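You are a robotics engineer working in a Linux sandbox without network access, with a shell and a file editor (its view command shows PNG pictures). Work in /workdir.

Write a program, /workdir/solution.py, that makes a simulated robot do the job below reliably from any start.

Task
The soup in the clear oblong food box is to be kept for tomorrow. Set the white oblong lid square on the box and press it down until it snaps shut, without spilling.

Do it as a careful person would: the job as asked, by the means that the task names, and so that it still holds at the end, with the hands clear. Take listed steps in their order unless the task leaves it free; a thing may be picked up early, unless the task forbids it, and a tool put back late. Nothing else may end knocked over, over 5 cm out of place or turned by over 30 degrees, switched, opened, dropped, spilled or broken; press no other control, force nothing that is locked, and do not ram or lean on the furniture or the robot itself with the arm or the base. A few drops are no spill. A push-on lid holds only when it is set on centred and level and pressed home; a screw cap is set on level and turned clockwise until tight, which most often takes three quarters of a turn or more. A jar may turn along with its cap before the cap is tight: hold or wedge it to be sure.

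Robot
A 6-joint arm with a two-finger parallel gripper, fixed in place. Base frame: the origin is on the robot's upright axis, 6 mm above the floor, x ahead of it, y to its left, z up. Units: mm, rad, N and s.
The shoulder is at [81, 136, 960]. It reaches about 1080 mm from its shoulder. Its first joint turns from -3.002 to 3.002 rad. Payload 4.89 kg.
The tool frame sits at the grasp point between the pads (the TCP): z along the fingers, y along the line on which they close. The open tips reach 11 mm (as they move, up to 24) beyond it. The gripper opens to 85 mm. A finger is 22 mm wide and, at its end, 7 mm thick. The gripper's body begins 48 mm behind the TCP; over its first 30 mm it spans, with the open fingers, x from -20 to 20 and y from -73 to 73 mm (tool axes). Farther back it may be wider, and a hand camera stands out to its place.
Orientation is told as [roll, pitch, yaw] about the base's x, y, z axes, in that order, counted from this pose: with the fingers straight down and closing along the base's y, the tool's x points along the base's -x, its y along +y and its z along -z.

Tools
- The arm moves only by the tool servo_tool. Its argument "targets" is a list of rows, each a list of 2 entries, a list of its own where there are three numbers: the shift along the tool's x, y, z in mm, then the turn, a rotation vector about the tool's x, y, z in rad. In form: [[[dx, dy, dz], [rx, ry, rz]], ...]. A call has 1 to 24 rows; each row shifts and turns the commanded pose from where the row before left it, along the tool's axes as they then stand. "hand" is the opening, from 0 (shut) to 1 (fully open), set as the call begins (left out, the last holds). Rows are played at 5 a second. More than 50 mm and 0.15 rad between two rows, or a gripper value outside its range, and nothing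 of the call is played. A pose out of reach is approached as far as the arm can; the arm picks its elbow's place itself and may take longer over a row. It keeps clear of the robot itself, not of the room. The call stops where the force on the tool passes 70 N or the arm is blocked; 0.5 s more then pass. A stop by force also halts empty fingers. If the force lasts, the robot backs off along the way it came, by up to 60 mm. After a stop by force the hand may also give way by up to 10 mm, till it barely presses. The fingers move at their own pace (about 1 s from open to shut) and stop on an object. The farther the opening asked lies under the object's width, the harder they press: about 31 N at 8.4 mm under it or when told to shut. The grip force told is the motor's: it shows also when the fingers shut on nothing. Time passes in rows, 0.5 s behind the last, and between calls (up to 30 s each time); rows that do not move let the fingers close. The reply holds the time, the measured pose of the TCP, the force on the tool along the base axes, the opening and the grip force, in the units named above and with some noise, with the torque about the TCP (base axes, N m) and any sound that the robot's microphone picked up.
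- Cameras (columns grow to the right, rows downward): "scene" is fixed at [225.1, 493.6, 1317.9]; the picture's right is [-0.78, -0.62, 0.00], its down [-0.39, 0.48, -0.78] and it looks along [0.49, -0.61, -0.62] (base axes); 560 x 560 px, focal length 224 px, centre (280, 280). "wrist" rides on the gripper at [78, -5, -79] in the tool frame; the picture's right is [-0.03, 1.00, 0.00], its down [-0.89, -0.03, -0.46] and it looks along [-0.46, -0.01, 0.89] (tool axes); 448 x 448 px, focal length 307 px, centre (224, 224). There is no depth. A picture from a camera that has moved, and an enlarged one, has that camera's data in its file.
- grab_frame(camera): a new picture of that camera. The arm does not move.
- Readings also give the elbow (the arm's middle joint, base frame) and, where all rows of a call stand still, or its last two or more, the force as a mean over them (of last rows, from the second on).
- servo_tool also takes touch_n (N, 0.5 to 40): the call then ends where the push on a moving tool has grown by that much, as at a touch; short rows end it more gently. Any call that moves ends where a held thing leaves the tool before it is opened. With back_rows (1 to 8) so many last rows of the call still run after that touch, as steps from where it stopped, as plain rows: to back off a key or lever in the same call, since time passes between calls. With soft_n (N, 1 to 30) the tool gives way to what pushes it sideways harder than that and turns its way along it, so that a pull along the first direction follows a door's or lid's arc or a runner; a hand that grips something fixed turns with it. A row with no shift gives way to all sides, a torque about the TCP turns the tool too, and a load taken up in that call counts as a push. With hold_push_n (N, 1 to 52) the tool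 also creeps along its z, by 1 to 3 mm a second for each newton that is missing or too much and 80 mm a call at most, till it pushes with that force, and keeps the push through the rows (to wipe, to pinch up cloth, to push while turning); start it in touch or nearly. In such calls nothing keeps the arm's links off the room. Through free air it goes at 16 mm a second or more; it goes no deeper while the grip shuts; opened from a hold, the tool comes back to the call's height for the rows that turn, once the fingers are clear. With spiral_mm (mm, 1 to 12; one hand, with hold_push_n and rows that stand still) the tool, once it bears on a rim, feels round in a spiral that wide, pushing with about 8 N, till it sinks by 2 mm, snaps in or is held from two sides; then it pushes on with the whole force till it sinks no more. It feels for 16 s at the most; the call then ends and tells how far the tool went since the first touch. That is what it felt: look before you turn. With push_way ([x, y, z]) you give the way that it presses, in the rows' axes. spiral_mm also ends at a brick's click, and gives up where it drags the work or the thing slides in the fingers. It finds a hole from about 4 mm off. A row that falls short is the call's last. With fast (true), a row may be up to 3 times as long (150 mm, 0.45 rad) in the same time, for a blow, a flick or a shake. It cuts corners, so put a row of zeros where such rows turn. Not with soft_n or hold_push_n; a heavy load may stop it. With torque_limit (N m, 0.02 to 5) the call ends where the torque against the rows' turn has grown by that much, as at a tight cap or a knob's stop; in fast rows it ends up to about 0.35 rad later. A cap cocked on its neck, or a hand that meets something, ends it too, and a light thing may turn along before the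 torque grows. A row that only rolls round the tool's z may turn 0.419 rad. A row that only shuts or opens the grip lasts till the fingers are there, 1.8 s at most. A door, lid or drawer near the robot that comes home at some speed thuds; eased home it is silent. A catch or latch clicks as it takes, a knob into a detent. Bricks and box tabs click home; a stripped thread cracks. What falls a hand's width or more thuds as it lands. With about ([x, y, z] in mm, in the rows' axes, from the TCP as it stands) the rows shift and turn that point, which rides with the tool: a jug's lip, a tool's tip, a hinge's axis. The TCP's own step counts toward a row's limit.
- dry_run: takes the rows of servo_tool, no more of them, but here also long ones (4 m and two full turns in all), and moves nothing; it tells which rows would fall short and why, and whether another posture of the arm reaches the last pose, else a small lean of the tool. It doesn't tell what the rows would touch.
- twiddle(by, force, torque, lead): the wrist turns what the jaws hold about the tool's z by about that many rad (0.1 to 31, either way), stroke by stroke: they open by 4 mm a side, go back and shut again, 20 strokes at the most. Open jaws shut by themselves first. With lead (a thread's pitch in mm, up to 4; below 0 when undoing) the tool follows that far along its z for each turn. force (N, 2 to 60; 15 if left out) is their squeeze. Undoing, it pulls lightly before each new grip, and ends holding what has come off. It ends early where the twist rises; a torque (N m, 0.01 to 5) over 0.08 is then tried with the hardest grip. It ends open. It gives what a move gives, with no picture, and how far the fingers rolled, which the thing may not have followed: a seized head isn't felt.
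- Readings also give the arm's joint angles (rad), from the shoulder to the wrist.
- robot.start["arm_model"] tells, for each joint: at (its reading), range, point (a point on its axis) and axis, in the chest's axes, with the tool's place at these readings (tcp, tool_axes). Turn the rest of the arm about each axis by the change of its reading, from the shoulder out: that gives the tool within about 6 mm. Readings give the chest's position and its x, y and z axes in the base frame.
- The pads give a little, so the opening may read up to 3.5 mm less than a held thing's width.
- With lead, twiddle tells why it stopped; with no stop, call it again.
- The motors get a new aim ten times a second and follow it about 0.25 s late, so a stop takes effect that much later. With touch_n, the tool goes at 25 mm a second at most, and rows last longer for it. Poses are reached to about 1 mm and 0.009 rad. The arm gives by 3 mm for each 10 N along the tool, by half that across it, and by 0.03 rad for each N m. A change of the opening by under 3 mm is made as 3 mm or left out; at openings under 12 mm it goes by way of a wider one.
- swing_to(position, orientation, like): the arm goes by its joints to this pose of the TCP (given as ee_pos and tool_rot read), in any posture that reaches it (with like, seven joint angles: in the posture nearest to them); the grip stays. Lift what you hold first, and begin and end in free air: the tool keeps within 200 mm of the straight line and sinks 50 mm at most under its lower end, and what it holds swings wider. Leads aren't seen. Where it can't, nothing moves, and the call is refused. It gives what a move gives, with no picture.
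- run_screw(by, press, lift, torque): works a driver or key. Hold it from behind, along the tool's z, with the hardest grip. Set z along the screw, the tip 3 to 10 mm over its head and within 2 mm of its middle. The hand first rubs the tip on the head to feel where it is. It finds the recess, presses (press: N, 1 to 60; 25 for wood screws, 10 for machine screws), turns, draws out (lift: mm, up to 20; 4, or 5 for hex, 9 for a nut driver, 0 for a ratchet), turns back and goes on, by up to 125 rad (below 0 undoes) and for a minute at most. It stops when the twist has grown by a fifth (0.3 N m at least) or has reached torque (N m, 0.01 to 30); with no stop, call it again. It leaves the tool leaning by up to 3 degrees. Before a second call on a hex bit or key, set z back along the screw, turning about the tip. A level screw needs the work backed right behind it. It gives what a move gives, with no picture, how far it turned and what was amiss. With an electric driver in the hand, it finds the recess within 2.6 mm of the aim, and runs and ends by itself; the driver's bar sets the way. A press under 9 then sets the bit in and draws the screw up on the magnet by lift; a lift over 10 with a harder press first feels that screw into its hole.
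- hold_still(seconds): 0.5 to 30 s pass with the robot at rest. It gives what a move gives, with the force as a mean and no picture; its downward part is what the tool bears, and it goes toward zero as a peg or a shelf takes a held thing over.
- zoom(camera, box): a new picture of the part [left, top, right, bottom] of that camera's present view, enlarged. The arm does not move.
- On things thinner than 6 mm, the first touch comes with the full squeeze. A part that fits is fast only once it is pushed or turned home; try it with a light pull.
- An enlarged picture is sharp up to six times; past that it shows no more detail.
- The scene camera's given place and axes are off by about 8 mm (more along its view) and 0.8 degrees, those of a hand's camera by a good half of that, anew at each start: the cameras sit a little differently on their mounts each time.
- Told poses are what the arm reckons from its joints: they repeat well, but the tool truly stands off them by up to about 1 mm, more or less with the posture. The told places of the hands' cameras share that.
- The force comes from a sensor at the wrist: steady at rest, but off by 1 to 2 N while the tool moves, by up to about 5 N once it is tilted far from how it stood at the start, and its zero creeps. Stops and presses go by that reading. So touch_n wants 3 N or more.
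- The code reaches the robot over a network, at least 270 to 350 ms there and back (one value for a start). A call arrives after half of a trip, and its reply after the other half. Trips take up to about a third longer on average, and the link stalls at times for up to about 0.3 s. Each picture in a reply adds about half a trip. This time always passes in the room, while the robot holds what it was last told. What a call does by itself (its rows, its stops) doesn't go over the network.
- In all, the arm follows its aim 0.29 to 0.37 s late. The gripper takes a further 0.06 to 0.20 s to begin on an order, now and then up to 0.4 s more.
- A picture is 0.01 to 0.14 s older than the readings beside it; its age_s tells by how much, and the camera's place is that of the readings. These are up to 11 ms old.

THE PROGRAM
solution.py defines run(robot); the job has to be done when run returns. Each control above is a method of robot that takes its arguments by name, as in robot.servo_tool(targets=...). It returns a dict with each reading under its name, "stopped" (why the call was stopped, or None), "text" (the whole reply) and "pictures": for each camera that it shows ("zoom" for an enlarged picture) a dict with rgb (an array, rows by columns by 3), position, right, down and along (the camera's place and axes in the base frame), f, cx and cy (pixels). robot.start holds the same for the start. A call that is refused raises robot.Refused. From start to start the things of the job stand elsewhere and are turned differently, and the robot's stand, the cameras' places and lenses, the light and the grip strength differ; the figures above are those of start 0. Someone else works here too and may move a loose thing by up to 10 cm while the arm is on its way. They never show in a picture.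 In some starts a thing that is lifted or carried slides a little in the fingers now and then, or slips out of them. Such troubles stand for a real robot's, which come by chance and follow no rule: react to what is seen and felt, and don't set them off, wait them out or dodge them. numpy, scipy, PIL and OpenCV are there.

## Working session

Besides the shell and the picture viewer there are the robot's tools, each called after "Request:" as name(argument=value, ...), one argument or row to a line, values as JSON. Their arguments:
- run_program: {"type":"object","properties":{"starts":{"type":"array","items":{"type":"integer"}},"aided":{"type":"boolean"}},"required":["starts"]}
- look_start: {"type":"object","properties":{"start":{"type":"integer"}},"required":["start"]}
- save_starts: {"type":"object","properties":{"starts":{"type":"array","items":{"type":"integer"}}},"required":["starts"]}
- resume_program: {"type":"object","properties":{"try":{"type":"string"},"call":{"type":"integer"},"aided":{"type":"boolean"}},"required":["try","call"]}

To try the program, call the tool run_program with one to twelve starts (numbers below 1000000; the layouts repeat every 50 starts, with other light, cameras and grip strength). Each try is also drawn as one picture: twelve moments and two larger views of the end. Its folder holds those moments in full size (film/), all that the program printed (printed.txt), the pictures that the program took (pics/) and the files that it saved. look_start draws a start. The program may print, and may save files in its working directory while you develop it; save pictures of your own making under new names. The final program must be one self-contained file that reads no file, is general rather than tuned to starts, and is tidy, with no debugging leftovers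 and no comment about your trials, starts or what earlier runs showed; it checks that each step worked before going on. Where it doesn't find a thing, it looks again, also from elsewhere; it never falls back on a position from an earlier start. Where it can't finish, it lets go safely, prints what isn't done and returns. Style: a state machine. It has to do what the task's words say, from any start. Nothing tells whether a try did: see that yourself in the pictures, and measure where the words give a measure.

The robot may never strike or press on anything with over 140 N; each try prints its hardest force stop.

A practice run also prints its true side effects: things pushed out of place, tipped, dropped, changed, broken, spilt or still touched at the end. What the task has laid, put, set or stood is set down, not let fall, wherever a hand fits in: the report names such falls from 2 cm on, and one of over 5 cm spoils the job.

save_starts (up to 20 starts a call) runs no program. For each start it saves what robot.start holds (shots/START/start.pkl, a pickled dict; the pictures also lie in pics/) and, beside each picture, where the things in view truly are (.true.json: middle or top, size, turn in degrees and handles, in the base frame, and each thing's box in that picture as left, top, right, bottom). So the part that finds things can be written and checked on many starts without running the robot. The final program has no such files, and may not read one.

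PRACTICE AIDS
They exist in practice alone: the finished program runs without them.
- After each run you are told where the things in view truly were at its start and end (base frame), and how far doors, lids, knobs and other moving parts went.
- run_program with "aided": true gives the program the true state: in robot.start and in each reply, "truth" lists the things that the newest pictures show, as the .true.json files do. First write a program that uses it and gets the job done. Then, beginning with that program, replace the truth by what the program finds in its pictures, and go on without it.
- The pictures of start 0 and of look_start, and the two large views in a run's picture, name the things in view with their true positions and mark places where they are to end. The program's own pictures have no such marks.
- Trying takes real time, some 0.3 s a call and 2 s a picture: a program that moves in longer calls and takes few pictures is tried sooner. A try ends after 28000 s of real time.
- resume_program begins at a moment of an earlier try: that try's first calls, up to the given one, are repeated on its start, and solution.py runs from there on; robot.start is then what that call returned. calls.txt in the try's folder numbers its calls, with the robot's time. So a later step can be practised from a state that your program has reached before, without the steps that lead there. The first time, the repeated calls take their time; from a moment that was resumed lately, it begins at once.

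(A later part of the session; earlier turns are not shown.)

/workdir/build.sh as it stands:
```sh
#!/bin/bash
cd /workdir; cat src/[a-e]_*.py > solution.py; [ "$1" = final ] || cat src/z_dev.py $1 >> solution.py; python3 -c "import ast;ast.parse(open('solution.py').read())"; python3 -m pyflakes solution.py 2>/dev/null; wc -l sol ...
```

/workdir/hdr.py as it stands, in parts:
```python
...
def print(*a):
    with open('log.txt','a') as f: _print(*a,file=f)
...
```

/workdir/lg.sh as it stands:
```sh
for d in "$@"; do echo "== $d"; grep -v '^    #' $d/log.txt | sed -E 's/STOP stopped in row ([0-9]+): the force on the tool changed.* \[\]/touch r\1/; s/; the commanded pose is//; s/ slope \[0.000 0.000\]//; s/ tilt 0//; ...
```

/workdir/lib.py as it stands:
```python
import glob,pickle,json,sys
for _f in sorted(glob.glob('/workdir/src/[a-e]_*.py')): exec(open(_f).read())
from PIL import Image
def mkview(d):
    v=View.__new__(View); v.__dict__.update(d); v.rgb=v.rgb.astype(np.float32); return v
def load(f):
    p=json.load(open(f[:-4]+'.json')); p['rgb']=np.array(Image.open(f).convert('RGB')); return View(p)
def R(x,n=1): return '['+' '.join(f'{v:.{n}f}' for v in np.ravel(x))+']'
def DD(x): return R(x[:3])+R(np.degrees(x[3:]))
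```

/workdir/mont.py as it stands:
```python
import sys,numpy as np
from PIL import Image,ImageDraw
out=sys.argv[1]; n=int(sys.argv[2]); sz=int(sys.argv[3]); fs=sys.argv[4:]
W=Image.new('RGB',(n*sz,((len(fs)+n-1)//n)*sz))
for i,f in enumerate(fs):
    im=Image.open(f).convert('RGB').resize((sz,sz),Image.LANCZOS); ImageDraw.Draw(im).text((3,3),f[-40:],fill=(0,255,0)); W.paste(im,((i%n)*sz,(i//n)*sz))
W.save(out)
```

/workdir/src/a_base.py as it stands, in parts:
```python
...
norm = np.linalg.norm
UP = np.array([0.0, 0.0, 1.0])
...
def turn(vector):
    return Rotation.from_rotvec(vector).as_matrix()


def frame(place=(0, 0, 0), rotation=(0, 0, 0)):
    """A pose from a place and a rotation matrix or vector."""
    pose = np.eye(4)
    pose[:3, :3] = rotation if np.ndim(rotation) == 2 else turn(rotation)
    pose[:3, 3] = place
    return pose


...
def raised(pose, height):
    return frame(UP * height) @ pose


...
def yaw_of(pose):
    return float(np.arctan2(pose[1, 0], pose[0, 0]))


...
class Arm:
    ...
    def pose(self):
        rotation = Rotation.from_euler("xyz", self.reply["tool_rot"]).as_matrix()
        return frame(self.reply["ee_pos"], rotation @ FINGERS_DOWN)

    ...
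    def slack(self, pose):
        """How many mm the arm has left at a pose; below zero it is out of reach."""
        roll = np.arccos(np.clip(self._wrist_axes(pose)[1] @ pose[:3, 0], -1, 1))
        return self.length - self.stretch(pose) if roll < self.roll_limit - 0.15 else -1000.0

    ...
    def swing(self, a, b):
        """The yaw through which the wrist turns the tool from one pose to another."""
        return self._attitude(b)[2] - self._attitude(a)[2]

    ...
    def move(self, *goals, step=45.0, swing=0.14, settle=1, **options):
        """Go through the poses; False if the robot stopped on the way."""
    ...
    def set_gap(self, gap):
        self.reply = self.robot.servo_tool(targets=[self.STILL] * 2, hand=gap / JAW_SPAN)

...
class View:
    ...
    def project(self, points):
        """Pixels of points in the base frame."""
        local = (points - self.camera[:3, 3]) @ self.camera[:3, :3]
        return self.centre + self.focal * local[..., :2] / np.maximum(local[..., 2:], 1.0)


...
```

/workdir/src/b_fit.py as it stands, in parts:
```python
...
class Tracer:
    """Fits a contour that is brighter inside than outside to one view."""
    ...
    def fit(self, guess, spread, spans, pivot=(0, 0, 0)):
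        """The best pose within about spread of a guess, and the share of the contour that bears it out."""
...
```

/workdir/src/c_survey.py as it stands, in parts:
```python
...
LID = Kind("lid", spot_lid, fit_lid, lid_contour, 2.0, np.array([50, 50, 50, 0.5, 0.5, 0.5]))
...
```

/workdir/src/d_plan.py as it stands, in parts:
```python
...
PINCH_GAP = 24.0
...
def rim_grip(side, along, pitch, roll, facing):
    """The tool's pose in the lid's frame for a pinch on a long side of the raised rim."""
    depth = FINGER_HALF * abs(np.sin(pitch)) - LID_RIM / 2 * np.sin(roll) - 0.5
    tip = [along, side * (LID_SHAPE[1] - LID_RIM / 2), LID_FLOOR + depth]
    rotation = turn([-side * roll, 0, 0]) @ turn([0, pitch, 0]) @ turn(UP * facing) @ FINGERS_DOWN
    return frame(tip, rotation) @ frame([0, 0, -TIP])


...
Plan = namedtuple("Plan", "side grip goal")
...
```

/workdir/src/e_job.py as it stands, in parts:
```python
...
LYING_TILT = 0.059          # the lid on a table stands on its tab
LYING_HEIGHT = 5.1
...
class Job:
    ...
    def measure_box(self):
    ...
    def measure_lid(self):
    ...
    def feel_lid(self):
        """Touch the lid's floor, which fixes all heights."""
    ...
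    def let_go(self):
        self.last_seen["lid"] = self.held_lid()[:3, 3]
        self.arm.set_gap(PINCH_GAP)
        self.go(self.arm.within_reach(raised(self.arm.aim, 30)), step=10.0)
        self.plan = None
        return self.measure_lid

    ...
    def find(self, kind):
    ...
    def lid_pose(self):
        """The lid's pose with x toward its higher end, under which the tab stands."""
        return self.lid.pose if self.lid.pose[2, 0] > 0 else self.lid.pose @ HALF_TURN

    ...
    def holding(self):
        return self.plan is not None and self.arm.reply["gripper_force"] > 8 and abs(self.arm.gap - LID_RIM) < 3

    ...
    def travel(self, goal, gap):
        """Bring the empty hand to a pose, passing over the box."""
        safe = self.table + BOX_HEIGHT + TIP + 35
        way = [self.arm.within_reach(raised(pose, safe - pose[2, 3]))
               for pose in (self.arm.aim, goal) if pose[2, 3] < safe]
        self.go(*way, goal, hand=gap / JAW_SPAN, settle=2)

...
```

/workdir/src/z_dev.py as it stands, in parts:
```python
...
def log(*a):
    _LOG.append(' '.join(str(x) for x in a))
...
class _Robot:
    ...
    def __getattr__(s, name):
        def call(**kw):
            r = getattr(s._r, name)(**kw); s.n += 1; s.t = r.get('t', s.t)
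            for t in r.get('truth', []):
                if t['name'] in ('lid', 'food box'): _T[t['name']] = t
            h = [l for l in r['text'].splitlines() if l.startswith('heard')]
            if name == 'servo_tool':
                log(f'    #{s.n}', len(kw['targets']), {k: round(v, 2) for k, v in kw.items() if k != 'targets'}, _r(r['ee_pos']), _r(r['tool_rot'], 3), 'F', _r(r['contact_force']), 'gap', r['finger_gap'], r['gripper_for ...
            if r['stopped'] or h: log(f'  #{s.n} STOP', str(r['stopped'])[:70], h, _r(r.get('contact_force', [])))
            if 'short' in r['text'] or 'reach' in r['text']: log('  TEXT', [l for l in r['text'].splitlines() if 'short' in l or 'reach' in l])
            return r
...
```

```bash
cd /workdir && grep -B6 -A3 "limit" runs/020_start3/log.txt | cut -c1-200; for s in 3 0; do grep -B4 -A3 "'hand': 0.08" runs/020_start$s/log.txt | cut -c1-160; done; grep -A2 -E "2 \{'hand': 0.(0|11)\}" runs/020_start18/log.txt | sed -n 17,28p | cut -c1-160; grep -B3 -A3 "2 {'hand': 0.0}" runs/016_start0/log.txt | head -8 | cut -c1-160
```

```text
    #151 13 {'hand': 1.0} [959.4 -130.1 968.5] [-0.002 -0.142 -0.143] F [0.0 -0.7 -0.2] gap 85.2 0.1
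  take_in True lid [963 -130 764] tilt 3 err [0.7 0.2 -0.0] 0.4 slope [-0.059 -0.013] rms [0.11] M [-3.9 3.7 -13.5][0.2 0.0 0.3]
    #153 13 {'hand': 0.28} [922.0 -141.8 822.7] [0.000 -0.002 -1.234] F [0.3 0.5 0.6] gap 24.0 0.1
    #154 6 {} [923.2 -143.2 799.0] [0.000 -0.002 -1.234] F [0.2 0.3 0.4] gap 24.3 0.4
    #155 6 {} [922.6 -143.9 792.9] [0.000 -0.002 -1.234] F [0.3 0.1 1.8] gap 24.0 0.3
    #156 2 {'hand': 0.08} [923.5 -144.2 793.4] [0.000 -0.003 -1.234] F [-0.4 -0.4 -0.5] gap 6.3 0.2
  #156 STOP stopped in row 1: the force on the tool passed its limit at 70 N (the  [] [-0.4 -0.4 -0.5]
    #157 3 {} [923.0 -144.2 808.3] [0.000 -0.002 -1.234] F [0.3 0.1 0.1] gap 6.3 0.1
let_go #157 t=320.6
    #158 2 {'hand': 0.28} [923.0 -144.3 808.3] [0.000 -0.002 -1.234] F [0.7 0.1 0.4] gap 24.3 0.3
  take_in True lid [963 -130 764] tilt 3 err [0.7 0.2 -0.0] 0.4 slope [-0.059 -0.013] rms [0.11] M [-3.9 3.7 -13.5][0.2 0.0 0.3]
    #153 13 {'hand': 0.28} [922.0 -141.8 822.7] [0.000 -0.002 -1.234] F [0.3 0.5 0.6] gap 24.0 0.1
    #154 6 {} [923.2 -143.2 799.0] [0.000 -0.002 -1.234] F [0.2 0.3 0.4] gap 24.3 0.4
    #155 6 {} [922.6 -143.9 792.9] [0.000 -0.002 -1.234] F [0.3 0.1 1.8] gap 24.0 0.3
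    #156 2 {'hand': 0.08} [923.5 -144.2 793.4] [0.000 -0.003 -1.234] F [-0.4 -0.4 -0.5] gap 6.3 0.2
  #156 STOP stopped in row 1: the force on the tool passed its limit at 70 N (the  [] [-0.4 -0.4 -0.5]
    #157 3 {} [923.0 -144.2 808.3] [0.000 -0.002 -1.234] F [0.3 0.1 0.1] gap 6.3 0.1
let_go #157 t=320.6
  take_in True lid [902 -112 767] tilt 3 err [-0.9 0.0 0.3] -0.4 slope [-0.060 -0.002] rms [0.14] M [-2.0 -1.3 -6.8][-0.4 0.4 0.5]
    #155 14 {'hand': 0.28} [857.6 -111.5 825.8] [-0.002 0.000 -1.525] F [-0.9 0.9 -0.3] gap 24.5 0.0
    #156 6 {} [857.9 -113.0 801.5] [-0.002 0.000 -1.525] F [-0.4 0.0 -0.1] gap 24.5 0.0
    #157 5 {} [857.8 -112.8 795.9] [-0.002 0.000 -1.525] F [-0.5 0.7 0.5] gap 24.5 0.0
    #158 2 {'hand': 0.08} [858.6 -113.7 797.0] [-0.002 0.000 -1.525] F [-0.5 0.8 1.5] gap 7.2 0.3
  #158 STOP stopped in row 2: the held thing left the tool; the commanded pose is  [] [-0.5 0.8 1.5]
    #159 3 {} [858.8 -113.5 811.9] [-0.002 0.000 -1.525] F [-0.6 0.6 -0.6] gap 7.2 0.1
let_go #159 t=341.9
    #70 2 {'hand': 0.11} [916.5 -145.8 806.0] [-0.002 0.000 1.316] F [-0.7 -0.2 3.4] gap 12.1 15.5
    #71 3 {} [916.5 -145.4 819.0] [0.002 -0.002 1.307] F [-0.4 0.0 -0.4] gap 8.7 0.0
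  #71 STOP stopped in row 3: the held thing left the tool; the commanded pose is  [] [-0.4 0.0 -0.4]
--
    #79 2 {'hand': 0.0} [914.2 -144.0 805.4] [-0.002 0.060 1.328] F [-0.5 -0.6 3.1] gap 12.1 84.2
    #80 3 {} [915.3 -144.1 818.6] [0.000 0.060 1.328] F [-0.8 -0.4 -0.6] gap 0.0 30.9
  #80 STOP stopped in row 3: the held thing left the tool; the commanded pose is  [] [-0.8 -0.4 -0.6]
--
    #88 2 {'hand': 0.11} [910.6 -142.6 805.1] [0.004 0.061 1.319] F [-0.9 -0.7 2.9] gap 12.1 22.7
    #89 3 {} [910.3 -142.4 819.3] [0.005 0.059 1.321] F [-0.5 -0.4 -0.9] gap 8.4 0.1
  #89 STOP stopped in row 3: the held thing left the tool; the commanded pose is  [] [-0.5 -0.4 -0.9]
--
    #24 18 {'hand': 0.28} [947.9 -98.3 826.5] [-0.003 -0.004 1.619] F [-0.9 0.2 -0.3] gap 24.0 0.0
    #26 7 {'touch_n': 3.0} [948.6 -99.3 802.6] [-0.003 -0.004 1.619] F [-0.5 -0.8 -0.3] gap 24.0 0.1
    #27 5 {} [947.9 -99.2 796.8] [-0.005 0.000 1.625] F [-0.7 0.2 0.2] gap 24.0 0.1
    #28 2 {'hand': 0.0} [948.1 -99.3 797.5] [-0.005 0.000 1.625] F [-0.2 0.2 2.4] gap 0.0 24.6
  #28 STOP stopped in row 2: the held thing left the tool; the commanded pose is  [] [-0.2 0.2 2.4]
    #29 3 {} [947.9 -99.4 812.0] [-0.005 0.000 1.625] F [-0.4 -0.3 -1.2] gap 0.0 24.7
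recover #29 t=68.1
--
```

```bash
cd /workdir && cat > exp/grip3.py <<'EOF'
def relocate(job,lid):
    t=job.find(LID); job.lid=t
    p=job.lid_pose(); y=yaw_of(p); y+=np.pi*(np.cos(y-yaw_of(lid))<0)
    g=frame([*p[:2,3],job.table+LYING_HEIGHT],turn(UP*y)@turn([0,-LYING_TILT,0]))
    t.pose=Tracer(t.sightings[0][0],LID).fit(g,np.array([5,5,0,0,0,.1]),(12,6,3,2))[0]
def _DEV(job):
    arm=job.arm; rng=np.random.default_rng(int(job.arm.pose[0,3]*10)); D=[]
    job.measure_box(); job.measure_lid(); job.feel_lid()
    n=0
    while n<150:
        lid=job.lid_pose(); pitch=rng.choice([0,0.06,-0.06,0.15])
        opts=[(s,rim_grip(s,0,pitch,0,f)) for s in (1,-1) for f in (0,np.pi)]
        side,grip=max(opts,key=lambda o:arm.slack(lid@o[1])-3*abs(arm.swing(arm.aim,lid@o[1])))
        job.plan=Plan(side,grip,lid)
        job.travel(frame(lid[:3,2]*30)@lid@grip,PINCH_GAP); off=0
        for k in range(10):
            dz=rng.choice([-0.6,0,0.6]); dy=rng.choice([-1.5,0,1.5]) if abs(off)<3 else -1.5*np.sign(off); off+=dy
            mode=rng.choice(['0','7','9,0','15,0','12,0'])
            pick=lid@frame([0,side*off,dz])@grip
            arm.move(frame(lid[:3,2]*4)@pick,step=6,hand=PINCH_GAP/85); arm.move(pick,step=2,settle=2)
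            F0=arm.reply['contact_force'][2]; st=''
            for g in mode.split(','):
                arm.set_gap(float(g)); st+=str(arm.reply['stopped'] or '')
            ok=job.holding(); n+=1
            D.append((pitch,dz,dy,mode,F0,ok,'limit' in st,k))
            if not ok: break
            arm.set_gap(PINCH_GAP)
        arm.aim=arm.pose; arm.move(raised(arm.aim,10),step=5)
        job.let_go(); relocate(job,lid)
    pickle.dump(D,open('d.pkl','wb')); print(sum(not d[5] for d in D),'fails of',len(D))
EOF
./build.sh exp/grip3.py
```

```text
1036 solution.py
```

Request:
run_program(
  starts=[18,3,0,19],
  aided=true,
)

```text
start 18: the program ran to its end; ended at 1686 s after 886 calls; force stops 2, the hardest at 70 N; side effects: none; picture: runs/021_start18/film.png
truly, at the start (base frame, mm): food box middle [944.0, 152.0, 794.0], turned 3.0 degrees
truly, at the end (base frame, mm): food box middle [944.0, 152.0, 794.0], turned 3.0 degrees; lid middle [1012.0, -163.0, 777.0], turned -89.0 degrees; chocolate pretzel rod middle [1174.0, 66.0, 823.0], turned -117.0 degrees; foil-wrapped chocolate middle [1193.0, 24.0, 781.0], turned -19.0 degrees; foil-wrapped chocolate middle [1205.0, 9.0, 782.0], turned 0.0 degrees; foil-wrapped chocolate middle [1230.0, -6.0, 781.0], turned -140.0 degrees; foil-wrapped chocolate middle [1225.0, 15.0, 781.0], turned 51.0 degrees; chocolate bean bowl middle [1151.0, 102.0, 802.0], turned -90.0 degrees; swirl marshmallow middle [1246.0, 25.0, 805.0], turned -89.0 degrees; foil-wrapped chocolate middle [1219.0, 44.0, 781.0], turned 39.0 degrees; chocolate pretzel middle [1252.0, 17.0, 793.0], turned 53.0 degrees; chocolate pretzel rod middle [1134.0, 144.0, 823.0], turned -103.0 degrees; tongs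 middle [1054.0, -481.0, 779.0], turned -26.0 degrees; white coated pretzel middle [1254.0, 22.0, 784.0], turned -20.0 degrees; white coated pretzel middle [1273.0, -6.0, 788.0], turned 5.0 degrees; chocolate pretzel middle [1253.0, 22.0, 776.0], turned -90.0 degrees
22 fails of 150

start 3: the program ran to its end; ended at 54 s after 22 calls; force stops 0; side effects: none; picture: runs/021_start3/film.png
truly, at the start (base frame, mm): food box middle [970.0, 306.0, 780.0], turned 93.0 degrees
truly, at the end (base frame, mm): food box middle [970.0, 306.0, 780.0], turned 93.0 degrees; lid middle [963.0, -131.0, 764.0], turned -75.0 degrees; pumpkin sugar cookie middle [1325.0, -83.0, 759.0], turned -83.0 degrees; tongs middle [1213.0, -439.0, 765.0], turned -70.0 degrees; moon sugar cookie middle [1346.0, -19.0, 766.0], turned -44.0 degrees; chocolate bean bowl middle [1169.0, 216.0, 789.0], turned -86.0 degrees; moon sugar cookie middle [1373.0, -138.0, 759.0], turned -48.0 degrees; candy corn middle [1131.0, 262.0, 769.0], turned 3.0 degrees; chocolate pretzel rod middle [1151.0, 257.0, 810.0], turned -100.0 degrees; chocolate bean middle [1116.0, 272.0, 772.0], turned -102.0 degrees; pumpkin sugar cookie middle [1377.0, -4.0, 777.0], turned -82.0 degrees; candy corn middle [1133.0, 275.0, 768.0], turned 0.0 degrees; chocolate pretzel rod middle [1207.0, 244.0, 813.0], turned -80.0 degrees
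EXC

start 0: the program ran to its end; ended at 1673 s after 865 calls; force stops 1, the hardest at 70 N; side effects: none; picture: runs/021_start0/film.png
truly, at the start (base frame, mm): food box middle [908.0, 376.0, 784.0], turned -163.0 degrees
truly, at the end (base frame, mm): food box middle [908.0, 376.0, 784.0], turned -163.0 degrees; lid middle [915.0, -113.0, 767.0], turned -87.0 degrees; chocolate pretzel rod middle [1175.0, 207.0, 813.0], turned -112.0 degrees; tongs middle [1251.0, -357.0, 769.0], turned -42.0 degrees
17 fails of 150

start 19: the program ran to its end; ended at 1757 s after 873 calls; force stops 2, the hardest at 70 N; side effects: none; picture: runs/021_start19/film.png
truly, at the start (base frame, mm): food box middle [908.0, 232.0, 782.0], turned -69.0 degrees; lid middle [833.0, -145.0, 765.0], turned -112.0 degrees
truly, at the end (base frame, mm): food box middle [908.0, 232.0, 782.0], turned -69.0 degrees; lid middle [888.0, -122.0, 765.0], turned -64.0 degrees; chocolate pretzel rod middle [1109.0, 78.0, 811.0], turned -114.0 degrees; chocolate pretzel rod middle [1126.0, 94.0, 813.0], turned -89.0 degrees; chocolate bean bowl middle [1084.0, 113.0, 790.0], turned -87.0 degrees; chocolate pretzel rod middle [1066.0, 154.0, 811.0], turned -101.0 degrees; chocolate pretzel rod middle [1129.0, 121.0, 813.0], turned -97.0 degrees; candy corn middle [1046.0, 160.0, 771.0], turned 2.0 degrees; chocolate pretzel middle [1189.0, 32.0, 781.0], turned 56.0 degrees; chocolate pretzel rod middle [1121.0, 141.0, 815.0], turned -81.0 degrees; chocolate bean middle [1031.0, 170.0, 774.0], turned -103.0 degrees; candy corn middle [1049.0, 173.0, 770.0], turned -1.0 degrees; white coated pretzel middle [1211.0, 10.0, 776.0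], turned 8.0 degrees; candy corn middle [1071.0, 171.0, 763.0], turned 37.0 degrees; candy corn middle [1056.0, 189.0, 773.0], turned 41.0 degrees; candy corn middle [1071.0, 184.0, 770.0], turned 32.0 degrees
24 fails of 150
```

```bash
cd /workdir && tail -8 runs/021_start3/log.txt | cut -c1-200; cat > g3.py <<'EOF'
import pickle,glob,sys,collections
D=[d for f in glob.glob(f'runs/{sys.argv[1]}*/d.pkl') for d in pickle.load(open(f,'rb'))]
def tab(name,key):
    c=collections.defaultdict(lambda:[0,0,0])
    for d in D: k=key(d); c[k][0]+=not d[5]; c[k][1]+=1; c[k][2]+=d[6]
    print(name,'  '.join(f'{k}: {v[0]}/{v[1]}'+('!'*v[2]) for k,v in sorted(c.items())))
for i,n in enumerate('pitch dz dy mode'.split()): tab(n,lambda d:str(d[i]))
tab('F',lambda d:round(d[4])); tab('k',lambda d:d[7])
for m in sorted({d[3] for d in D}):
    tab(m+' dy',lambda d:str(d[2]) if d[3]==m else 'z'); tab(m+' dz',lambda d:str(d[1]) if d[3]==m else 'z')
EOF
python3 g3.py 021
```

```text
    if after: after(self, r, b, *a)
              ~~~~~^^^^^^^^^^^^^^^^
  File "solution.py", line 982, in <lambda>
    _wrap(Job, 'feel_lid', after=lambda s, r, b: log('  felt lid', _err('lid', s.lid.pose), 'box', _err('food box', s.box.pose), 'dz', round(s.box.pose[2, 3] - s.seat()[2, 3], 1), 'M', _d(difference(n
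                                                                                                                    ^^^^^^^^^^
AttributeError: 'NoneType' object has no attribute 'pose'

end 22 54.2
pitch -0.06: 26/48!!  0.0: 3/179  0.06: 25/47!!  0.15: 9/176!
dz -0.6: 32/156!!!  0.0: 10/147!  0.6: 21/147!
dy -1.5: 22/154  0.0: 15/138  1.5: 26/158!!!!!
mode 0: 11/78!  12,0: 15/93  15,0: 8/82!  7: 13/109  9,0: 16/88!!!
F -2: 1/3  -1: 11/45!  0: 11/116!  1: 11/96!  2: 16/113  3: 10/66!  4: 2/8!  5: 1/3
k 0: 27/93!!  1: 21/66!  2: 6/45  3: 2/39!  4: 1/37!  5: 0/36  6: 2/36  7: 1/34  8: 2/33  9: 1/31
0 dy -1.5: 4/29  0.0: 1/20  1.5: 6/29!  z: 52/372!!!!
0 dz -0.6: 6/32  0.0: 1/26!  0.6: 4/20  z: 52/372!!!!
12,0 dy -1.5: 4/30  0.0: 5/34  1.5: 6/29  z: 48/357!!!!!
12,0 dz -0.6: 5/24  0.0: 2/33  0.6: 8/36  z: 48/357!!!!!
15,0 dy -1.5: 3/27  0.0: 1/25  1.5: 4/30!  z: 55/368!!!!
15,0 dz -0.6: 5/25!  0.0: 3/29  0.6: 0/28  z: 55/368!!!!
7 dy -1.5: 7/43  0.0: 3/30  1.5: 3/36  z: 50/341!!!!!
7 dz -0.6: 6/35  0.0: 2/38  0.6: 5/36  z: 50/341!!!!!
9,0 dy -1.5: 4/25  0.0: 5/29  1.5: 7/34!!!  z: 47/362!!
9,0 dz -0.6: 10/40!!  0.0: 2/21  0.6: 4/27!  z: 47/362!!
```

```bash
cd /workdir && bash lg.sh runs/021_start3 | head -3; python3 - <<'EOF'
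s=open('exp/grip3.py').read()
s=s.replace("pitch=rng.choice([0,0.06,-0.06,0.15])","pitch=0").replace("opts=[(s,rim_grip(s,0,pitch,0,f))","opts=[(s,rim_grip(s,0,pitch,0,f),f)").replace("side,grip=max","side,grip,fc=max")
s=s.replace("""dz=rng.choice([-0.6,0,0.6]); dy=rng.choice([-1.5,0,1.5]) if abs(off)<3 else -1.5*np.sign(off); off+=dy
            mode=rng.choice(['0','7','9,0','15,0','12,0'])
            pick=lid@frame([0,side*off,dz])@grip""","""pitch=rng.choice([0,0,0.015,0.03,0.045,0.09,0.12,0.16,0.2,0.25])*rng.choice([-1,1]); dz=rng.choice([0,0,0.04,0.08,0.16]); dy=rng.choice([0,-20,20]); mode='0'
            pick=lid@rim_grip(side,dy,pitch,dz,fc)
            if arm.slack(pick)<3: continue""").replace("n<150","n<170")
open('exp/grip4.py','w').write(s)
EOF
./build.sh exp/grip4.py
```

```text
== runs/021_start3
measure_box #0 t=0 | take_in False box [970 306 780] err [1.4 1.8 -6.6] 0.5 rms [0.32 0.38 0.43 17.30]
measure_lid #10 t=20.3 |  lid [963 -131 764] tilt 3 err [0.1 0.3 -5.0] 0.1 slope [-0.056 -0.020] rms [0.30 0.19 0.24 0.23]
1036 solution.py
```

Request:
run_program(
  starts=[18,10,0,19],
  aided=true,
)

```text
start 18: the program did not end by itself; ended at 31255 s after 16369 calls; force stops 0; side effects: none; picture: runs/022_start18/film.png
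truly, at the start (base frame, mm): food box middle [944.0, 152.0, 794.0], turned 3.0 degrees
truly, at the end (base frame, mm): food box middle [944.0, 152.0, 794.0], turned 3.0 degrees; lid middle [1104.0, -92.0, 777.0], turned -54.0 degrees; swirl marshmallow middle [1246.0, 25.0, 805.0], turned -89.0 degrees; chocolate bean bowl middle [1151.0, 102.0, 802.0], turned -90.0 degrees; chocolate pretzel middle [1252.0, 17.0, 793.0], turned 53.0 degrees; white coated pretzel middle [1273.0, -6.0, 788.0], turned 5.0 degrees; chocolate pretzel rod middle [1134.0, 144.0, 823.0], turned -103.0 degrees; candy corn middle [1115.0, 150.0, 783.0], turned 0.0 degrees; candy corn middle [1118.0, 163.0, 782.0], turned -3.0 degrees; sandwich cookie middle [1313.0, 38.0, 794.0], turned -134.0 degrees; candy corn middle [1126.0, 179.0, 786.0], turned 38.0 degrees; candy corn middle [1141.0, 174.0, 782.0], turned 29.0 degrees; moon sugar cookie middle [1349.0, -182.0, 779.0], turned -26.0 degrees; candy corn middle [1118.0, 182.0, 779.0], turned -110.0 degrees; candy corn middle [1106.0, 188.0, 785.0], turned -115.0 degrees; sandwich cookie middle [1334.0, 33.0, 794.0], turned -141.0 degrees

start 10: the program ran to its end; ended at 1566 s after 824 calls; force stops 0; side effects: none; picture: runs/022_start10/film.png
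truly, at the start (base frame, mm): food box middle [912.0, 125.0, 787.0], turned 40.0 degrees; lid middle [838.0, -162.0, 770.0], turned -37.0 degrees
truly, at the end (base frame, mm): food box middle [912.0, 125.0, 787.0], turned 40.0 degrees; lid middle [878.0, -82.0, 770.0], turned -2.0 degrees; foil-wrapped chocolate middle [1136.0, 46.0, 774.0], turned -56.0 degrees; chocolate pretzel rod middle [1140.0, 98.0, 816.0], turned -114.0 degrees; chocolate bean bowl middle [1116.0, 133.0, 795.0], turned -87.0 degrees; foil-wrapped chocolate middle [1162.0, 57.0, 774.0], turned -17.0 degrees; chocolate pretzel rod middle [1157.0, 114.0, 817.0], turned -89.0 degrees; chocolate pretzel rod middle [1098.0, 174.0, 816.0], turned -101.0 degrees; foil-wrapped chocolate middle [1172.0, 43.0, 774.0], turned -178.0 degrees; candy corn middle [1078.0, 180.0, 776.0], turned 2.0 degrees; chocolate pretzel rod middle [1161.0, 141.0, 817.0], turned -97.0 degrees; foil-wrapped chocolate middle [1199.0, 28.0, 774.0], turned -137.0 degrees; foil-wrapped chocolate middle [1193.0, 49.0, 774.0], turned 53.0 degrees; chocolate pretzel rod middle [1153.0, 161.0, 820.0], turned -81.0 degrees; foil-wrapped chocolate middle [1187.0, 78.0, 774.0], turned 42.0 degrees; swirl marshmallow middle [1214.0, 60.0, 798.0], turned -87.0 degrees
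4 fails of 173

start 0: the program ran to its end; ended at 1747 s after 844 calls; force stops 2, the hardest at 70 N; side effects: none; picture: runs/022_start0/film.png
truly, at the start (base frame, mm): food box middle [908.0, 376.0, 784.0], turned -163.0 degrees
truly, at the end (base frame, mm): food box middle [908.0, 376.0, 784.0], turned -163.0 degrees; lid middle [982.0, -52.0, 767.0], turned -96.0 degrees; chocolate pretzel rod middle [1175.0, 207.0, 813.0], turned -112.0 degrees; foil-wrapped chocolate middle [1198.0, 166.0, 771.0], turned -14.0 degrees; foil-wrapped chocolate middle [1211.0, 153.0, 772.0], turned 5.0 degrees; chocolate pretzel rod middle [1191.0, 223.0, 814.0], turned -86.0 degrees; chocolate bean bowl middle [1148.0, 240.0, 792.0], turned -85.0 degrees; foil-wrapped chocolate middle [1230.0, 160.0, 771.0], turned 56.0 degrees; swirl marshmallow middle [1250.0, 172.0, 795.0], turned -84.0 degrees; foil-wrapped chocolate middle [1222.0, 189.0, 771.0], turned 44.0 degrees; chocolate pretzel rod middle [1128.0, 281.0, 813.0], turned -98.0 degrees; pumpkin sugar cookie middle [1326.0, -80.0, 763.0], turned -75.0 degrees; chocolate pretzel rod middle [1193.0, 251.0, 814.0], turned -94.0 degrees; white coated pretzel middle [1258.0, 169.0, 774.0], turned -15.0 degrees; moon sugar cookie middle [1338.0, -15.0, 770.0], turned -37.0 degrees; candy corn middle [1108.0, 285.0, 773.0], turned 5.0 degrees
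16 fails of 172

start 19: the program ran to its end; ended at 1914 s after 904 calls; force stops 2, the hardest at 97 N; side effects: none; picture: runs/022_start19/film.png
truly, at the start (base frame, mm): food box middle [908.0, 232.0, 782.0], turned -69.0 degrees; lid middle [833.0, -145.0, 765.0], turned -112.0 degrees
truly, at the end (base frame, mm): food box middle [908.0, 232.0, 782.0], turned -69.0 degrees; lid middle [858.0, -222.0, 765.0], turned -156.0 degrees; tongs middle [1001.0, -480.0, 767.0], turned -24.0 degrees; chocolate pretzel rod middle [1109.0, 78.0, 811.0], turned -114.0 degrees; foil-wrapped chocolate middle [1141.0, 22.0, 769.0], turned -178.0 degrees; foil-wrapped chocolate middle [1162.0, 29.0, 769.0], turned 53.0 degrees; chocolate pretzel rod middle [1126.0, 94.0, 813.0], turned -89.0 degrees; chocolate bean bowl middle [1084.0, 113.0, 790.0], turned -87.0 degrees; swirl marshmallow middle [1183.0, 40.0, 793.0], turned -87.0 degrees; chocolate pretzel middle [1189.0, 32.0, 781.0], turned 56.0 degrees; white coated pretzel middle [1211.0, 10.0, 776.0], turned 8.0 degrees; white coated pretzel middle [1190.0, 37.0, 773.0], turned -17.0 degrees; pumpkin sugar cookie middle [1275.0, -157.0, 760.0], turned -96.0 degrees; chocolate pretzel rod middle [1066.0, 154.0, 811.0], turned -101.0 degrees; chocolate pretzel rod middle [1129.0, 121.0, 813.0], turned -97.0 degrees; chocolate pretzel middle [1190.0, 37.0, 764.0], turned -87.0 degrees
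26 fails of 176
```

```bash
cd /workdir; du -sh runs/022_start18; rm -rf runs/022_start18/pics; sed -i "s/            r = getattr(s._r, name)(\*\*kw); s.n += 1/            assert s.n < 1500\n            r = getattr(s._r, name)(**kw); s.n += 1/" src/z_dev.py; python3 g3.py 022 | head -6; python3 - <<'EOF'
import pickle,glob,collections
D=[d for f in glob.glob(f'runs/022*/d.pkl') for d in pickle.load(open(f,'rb'))]
for r in (0,0.04,0.08,0.16):
    print(r,'  '.join(f"{p}:{sum(not d[5] for d in D if d[1]==r and abs(d[0])==p)}/{sum(1 for d in D if d[1]==r and abs(d[0])==p)}" for p in (0,0.015,0.03,0.045,0.09,0.12,0.16,0.2,0.25)))
print([d for d in D if d[6]])
EOF
```

```text
789M	runs/022_start18
pitch -0.0: 3/54  -0.015: 3/29!  -0.03: 1/17  -0.045: 7/24!  -0.09: 4/30!!  -0.12: 0/32  -0.16: 0/24  -0.2: 0/25  -0.25: 0/21  0.0: 3/54  0.015: 0/25  0.03: 4/21  0.045: 7/19  0.09: 4/33  0.12: 2/28  0.16: 2/20  0.2: 4/28  0.25: 2/37
dz 0.0: 29/193!!!  0.04: 13/112!  0.08: 1/117  0.16: 3/99
dy -20: 9/164!  0: 10/168!  20: 27/189!!
mode 0: 46/521!!!!
F -2: 0/1  -1: 0/28  0: 8/189  1: 13/186!  2: 18/83!!  3: 6/31!  4: 1/3
k 0: 3/78!!  1: 10/75!  2: 11/65  3: 3/54  4: 7/51  5: 1/44  6: 3/43  7: 4/40!  8: 1/36  9: 3/35
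0 0:4/42  0.015:2/20  0.03:4/16  0.045:12/16  0.09:3/18  0.12:0/21  0.16:1/15  0.2:3/19  0.25:0/26
0.04 0:1/30  0.015:1/8  0.03:0/8  0.045:0/10  0.09:5/14  0.12:2/15  0.16:1/6  0.2:1/7  0.25:2/14
0.08 0:0/14  0.015:0/14  0.03:0/9  0.045:1/8  0.09:0/19  0.12:0/15  0.16:0/14  0.2:0/13  0.25:0/11
0.16 0:1/22  0.015:0/12  0.03:1/5  0.045:1/9  0.09:0/12  0.12:0/9  0.16:0/9  0.2:0/14  0.25:0/7
[(np.float64(-0.09), np.float64(0.04), np.int64(20), '0', 1.8, False, True, 1), (np.float64(-0.015), np.float64(0.0), np.int64(20), '0', 2.9, False, True, 0), (np.float64(-0.09), np.float64(0.0), np.int64(-20), '0', 0.7, False, True, 7), (np.float64(-0.045), np.float64(0.0), np.int64(0), '0', 2.2, False, True, 0)]
```

```bash
cd /workdir; grep -n "assert" src/z_dev.py; ls shots/6 shots/6/pics; python3 - <<'EOF'
import glob,json,re
for d in sorted(glob.glob('runs/01[4-9]*')):
    s=int(d.split('start')[1]); T={}
    for f in glob.glob(f'shots/{s}/pics/*.true.json'):
        j=json.load(open(f)); j=j if isinstance(j,list) else j.get('things',j)
        for t in j:
            if t['name'] in('lid','food box'): T[t['name']]=t.get('centre') or t.get('middle')
    try: L=open(d+'/log.txt').read()
    except: continue
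    b=re.findall(r'take_in \w+ box (\[.*?\])',L); l=re.findall(r'take_in \w+ lid (\[.*?\])',L)
    if b: print(d[5:],T.get('food box'),sorted(set(b)),T.get('lid'),l[:1])
EOF
```

```text
15:            assert s.n < 1500
shots/6:
pics
start.pkl

shots/6/pics:
000_scene.json
000_scene.png
000_scene.true.json
000_wrist.json
000_wrist.png
000_wrist.true.json
015_start10 [912.0, 125.0, 787.0] ['[912 125 787]'] [838.0, -162.0, 770.0] []
015_start2 [994.0, 293.0, 793.0] ['[994 293 793]'] None ['[934 -146 776]']
016_start0 [908.0, 376.0, 784.0] ['[908 376 784]'] None ['[906 -102 767]']
016_start1 [886.0, 95.0, 786.0] ['[881 96 786]', '[884 98 786]', '[886 95 786]'] None ['[884 -85 769]']
016_start10 [912.0, 125.0, 787.0] ['[912 125 787]'] [838.0, -162.0, 770.0] ['[838 -162 770]']
016_start3 [970.0, 306.0, 780.0] ['[970 306 780]'] None ['[963 -131 764]']
016_start4 [931.0, 113.0, 791.0] ['[931 113 791]'] None ['[919 -185 775]']
016_start5 [925.0, 171.0, 786.0] ['[925 171 786]'] None ['[885 -180 769]']
017_start0 [908.0, 376.0, 784.0] ['[908 376 784]'] None ['[906 -102 767]']
017_start10 [912.0, 125.0, 787.0] ['[912 125 787]'] [838.0, -162.0, 770.0] ['[838 -162 770]']
017_start16 [806.0, 212.0, 788.0] ['[806 212 788]'] [838.0, -115.0, 771.0] ['[838 -115 771]']
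017_start2 [994.0, 293.0, 793.0] ['[994 293 793]'] None ['[934 -146 776]']
018_start10 [912.0, 125.0, 787.0] ['[912 125 787]'] [838.0, -162.0, 770.0] ['[838 -162 770]']
018_start16 [806.0, 212.0, 788.0] ['[806 212 788]'] [838.0, -115.0, 771.0] ['[838 -115 771]']
018_start4 [931.0, 113.0, 791.0] ['[931 113 791]'] None ['[919 -185 775]']
019_start11 [829.0, 181.0, 793.0] ['[829 181 793]', '[829 181 794]'] None ['[957 -227 777]']
019_start12 [902.0, 138.0, 781.0] ['[902 138 781]'] None ['[956 -148 765]']
019_start13 [930.0, 96.0, 786.0] ['[930 96 786]', '[931 96 786]'] None ['[904 -154 770]']
019_start14 [907.0, 134.0, 792.0] ['[907 134 792]'] None ['[943 -153 775]']
019_start15 [830.0, 137.0, 793.0] ['[830 137 793]'] None ['[919 -215 776]']
019_start17 [844.0, 194.0, 794.0] ['[844 194 794]'] None ['[922 -131 777]']
019_start18 [944.0, 152.0, 794.0] ['[944 152 794]'] None ['[964 -156 777]']
019_start19 [908.0, 232.0, 782.0] ['[908 232 782]'] [833.0, -145.0, 765.0] ['[833 -145 765]']
019_start6 [828.0, -66.0, 790.0] ['[828 -66 790]'] None ['[866 -308 773]']
019_start7 [872.0, 412.0, 799.0] ['[872 412 799]'] None ['[909 -193 783]']
019_start8 [875.0, -22.0, 798.0] ['[875 -22 798]'] None ['[891 -261 781]']
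019_start9 [913.0, -62.0, 788.0] ['[913 -62 788]'] None ['[874 -286 771]']
```

```bash
cd /workdir && ls runs/019_start18/pics | grep zoom | grep png | head -4; ls runs/019_start13/pics | grep zoom | grep png | tail -4; python3 mont.py /tmp/m.png 3 330 $(ls runs/019_start18/pics/*zoom*.png | head -3) $(ls runs/019_start13/pics/*zoom*.png | tail -3)
```

```text
004_zoom.png
031_zoom.png
035_zoom.png
045_zoom.png
156_zoom.png
186_zoom.png
193_zoom.png
205_zoom.png
```

View /tmp/m.png

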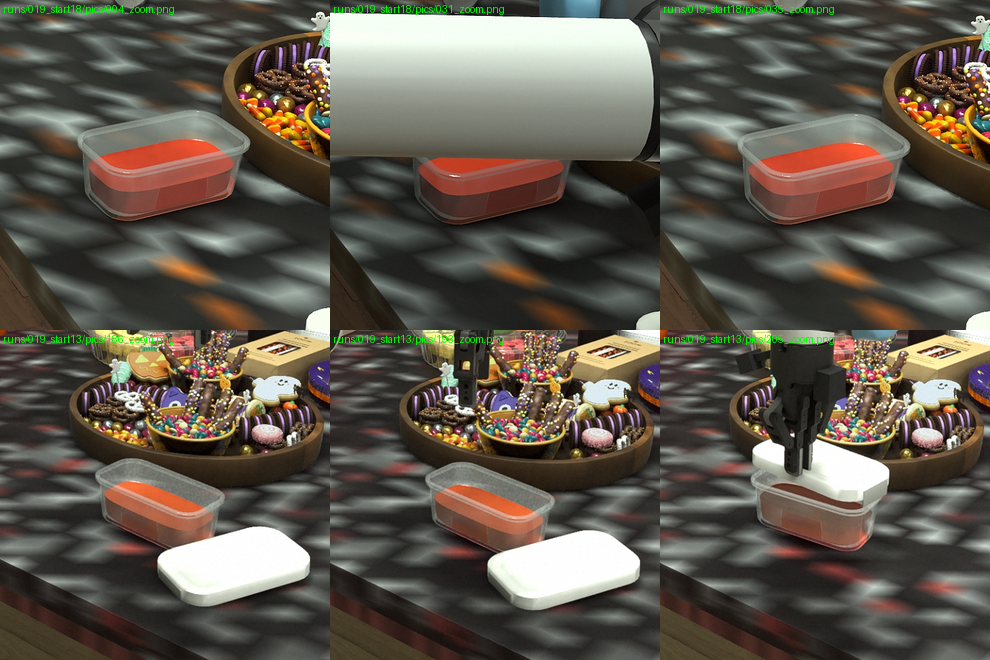

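```bash
cd /workdir && grep -A40 -E '^put_back #170' runs/019_start13/log.txt | cut -c1-190; ls runs/019_start13/pics | grep png | awk -F_ '$1>=205 && $1<235' | tr '\n' ' '; python3 mont.py /tmp/m.png 4 300 $(ls runs/019_start13/pics/*.png | awk -F/ '{split($4,a,"_"); if (a[1]>205 && a[1]<235) print}' | head -12)
```

```text
put_back #170 t=366.9
    #171 2 {} [888.2 99.1 877.4] [0.011 0.002 -1.613] F [-0.8 0.0 -0.3] gap 11.9 66.6
    #172 12 {} [882.8 -49.7 876.3] [0.016 0.001 -0.600] F [-0.1 0.8 -0.6] gap 0.0 53.6
  #172 STOP stopped in row 9: the held thing left the tool; the commanded pose is  [] [-0.1 0.8 -0.6]
recover #172 t=371.9
let_go #172 t=371.9
    #173 2 {'hand': 0.28} [882.8 -49.9 876.0] [0.014 0.002 -0.602] F [-0.3 1.2 -0.4] gap 24.1 0.0
    #174 4 {} [883.0 -49.9 906.1] [0.014 0.002 -0.602] F [-0.4 0.8 -0.3] gap 24.1 0.1
measure_lid #174 t=375.4
    #175 7 {'hand': 1.0} [927.6 -14.8 974.6] [0.003 -0.002 -0.016] F [-0.2 0.4 -0.3] gap 84.7 0.0
    #177 16 {'hand': 1.0} [909.4 53.6 923.8] [0.004 -0.003 1.906] F [-0.7 0.3 0.1] gap 84.7 0.1
    #179 16 {'hand': 1.0} [927.6 40.6 918.1] [0.002 0.004 0.012] F [-0.5 0.5 -0.4] gap 84.7 0.0
    #181 16 {'hand': 1.0} [853.1 -13.6 924.2] [0.000 0.002 -1.886] F [0.0 0.9 -0.5] gap 84.7 0.1
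  take_in True lid [890 5 794] tilt 40 err [0.9 0.5 1.7] -0.2 slope [-0.002 -0.624] rms [0.40 0.40 0.49 0.57] M [4.2 -2.0 -3.6][-0.2 -0.3 -0.1]
grasp #182 t=392.1
  plan (-1, '[0.0 -43.0 12.2]', '[0.00 0.00]', 141, 112, -0.12) 0.0s
    #183 20 {'hand': 0.28} [867.7 -59.7 814.8] [0.672 0.000 -0.335] F [-1.9 2.5 1.8] gap 24.4 0.0
    #185 8 {'touch_n': 3.0} [872.6 -46.1 796.3] [0.672 0.000 -0.335] F [-2.2 2.8 1.5] gap 24.4 0.0
    #186 6 {} [873.5 -42.4 791.1] [0.672 0.000 -0.335] F [-1.4 2.7 2.0] gap 24.4 0.0
    #187 2 {'hand': 0.0} [873.5 -42.4 791.1] [0.672 0.000 -0.335] F [-1.3 2.6 2.0] gap 0.0 48.8
    #188 3 {} [873.6 -42.8 806.2] [0.672 0.000 -0.335] F [-1.8 2.9 1.3] gap 0.0 49.4
recover #188 t=406.7
let_go #188 t=406.7
    #189 2 {'hand': 0.28} [873.6 -42.9 806.2] [0.672 0.000 -0.335] F [-1.4 3.0 0.5] gap 24.1 0.0
    #190 4 {} [873.7 -42.7 835.9] [0.672 0.000 -0.335] F [-2.1 2.2 1.1] gap 24.1 0.1
measure_lid #190 t=410.1
    #191 11 {'hand': 1.0} [911.8 10.6 974.4] [0.003 0.000 0.012] F [-0.4 0.3 -0.3] gap 85.3 0.1
    #193 15 {'hand': 1.0} [887.1 -20.4 898.9] [0.003 -0.002 1.817] F [-0.5 0.2 -0.3] gap 85.3 0.0
    #195 16 {'hand': 1.0} [904.1 -34.4 893.4] [0.000 0.002 -0.074] F [-0.8 0.7 -0.2] gap 85.3 0.0
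    #197 16 {'hand': 1.0} [825.2 -81.9 898.4] [0.002 -0.002 -1.976] F [-0.1 0.7 -0.6] gap 85.3 0.0
  take_in False lid [868 -58 764] tilt 180 err [-1.8 -3.6 10.4] 0.2 slope [-0.011 -0.306] rms [0.47 3.38 0.61 1.33] M [4.1 -2.3 -3.1][-0.3 -0.3 -0.2]
measure_lid #198 t=428.4
    #199 16 {'hand': 1.0} [886.6 -63.3 974.7] [0.002 -0.005 -0.073] F [-0.5 0.1 -0.7] gap 85.3 0.1
    #201 16 {'hand': 1.0} [888.3 -15.6 901.5] [0.000 0.000 1.826] F [-0.8 0.9 -0.7] gap 85.3 0.1
    #203 16 {'hand': 1.0} [905.0 -29.8 896.1] [0.000 0.000 -0.068] F [-0.5 0.6 -0.1] gap 85.3 0.0
    #205 16 {'hand': 1.0} [826.3 -77.5 901.6] [0.003 0.004 -1.969] F [-1.1 0.7 -0.7] gap 85.3 0.1
  take_in True lid [868 -58 764] tilt 180 err [-0.3 -0.2 3.6] 0.3 slope [-0.005 0.004] rms [0.53 0.19 0.17 0.50] M [4.0 -2.3 -3.1][-0.3 -0.3 -0.1]
grasp #206 t=449.1
  plan (-1, '[0.0 -43.0 12.2]', '[0.00 0.00]', 124, 112, -0.14) 0.0s
    #207 16 {'hand': 0.28} [854.3 -98.8 826.8] [-0.002 -0.005 -0.311] F [-0.2 0.8 -0.4] gap 24.4 0.1
    #209 8 {'touch_n': 3.0} [854.0 -98.7 801.7] [-0.002 -0.005 -0.311] F [-0.4 0.9 -0.4] gap 24.4 0.1
205_zoom.png 212_wrist.png 214_wrist.png 216_wrist.png 219_wrist.png 221_wrist.png 230_wrist.png 232_wrist.png 234_wrist.png 
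```

View /tmp/m.png

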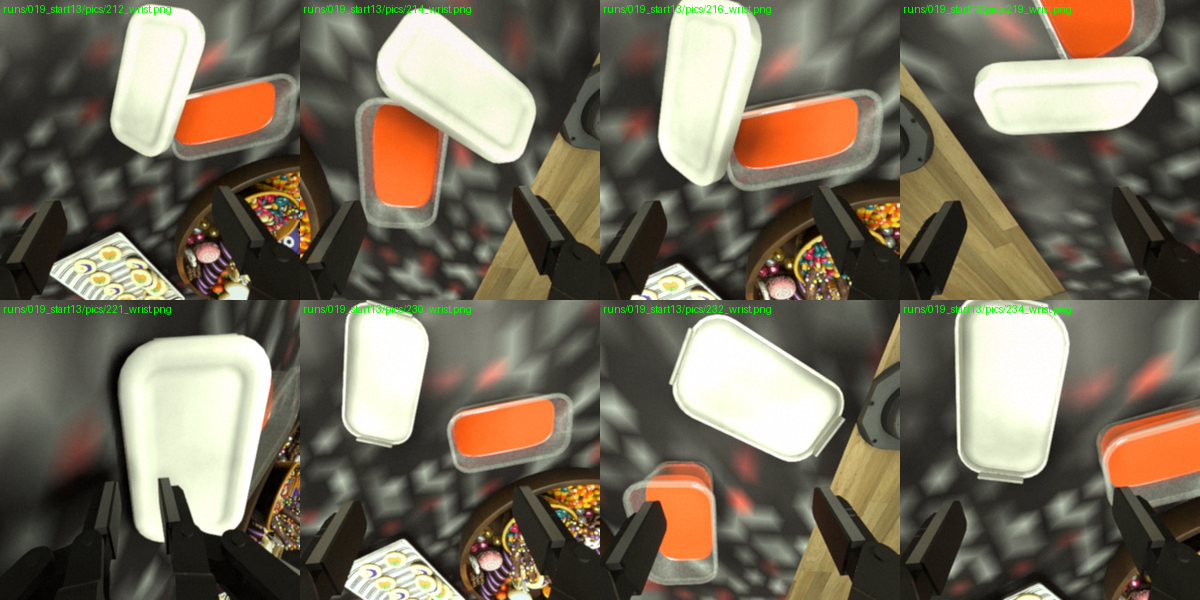

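```bash
cd /workdir && ls runs/019_start13/pics | grep png | awk -F_ '$1>=235 && $1<270' | tr '\n' ' '; python3 - <<'EOF'
from lib import *
import glob
fs=[f for f in sorted(glob.glob('runs/019_start13/pics/*wrist.png')) if 236<int(f.split('/')[-1][:3])<250][:6]
out=[]
for f in fs:
    v=load(f); c=v.project(np.array([868,-58,770.])); d=norm(v.camera[:3,3]-[868,-58,770]); r=int(125*v.focal/d)
    im=cv2.getRectSubPix(v.rgb.astype(np.uint8),(2*r,2*r),tuple(map(float,c)))
    im=cv2.resize(im,(480,480),interpolation=cv2.INTER_CUBIC); out.append((255*(im/255.)**2).astype(np.uint8))
while len(out)<6: out.append(out[0]*0)
Image.fromarray(np.vstack([np.hstack(out[:3]),np.hstack(out[3:6])])).save('/tmp/m.png')
EOF
```

```text
236_wrist.png 238_wrist.png 241_wrist.png 243_wrist.png 245_wrist.png 247_wrist.png 256_wrist.png 258_wrist.png 260_wrist.png 262_wrist.png 265_wrist.png 
```

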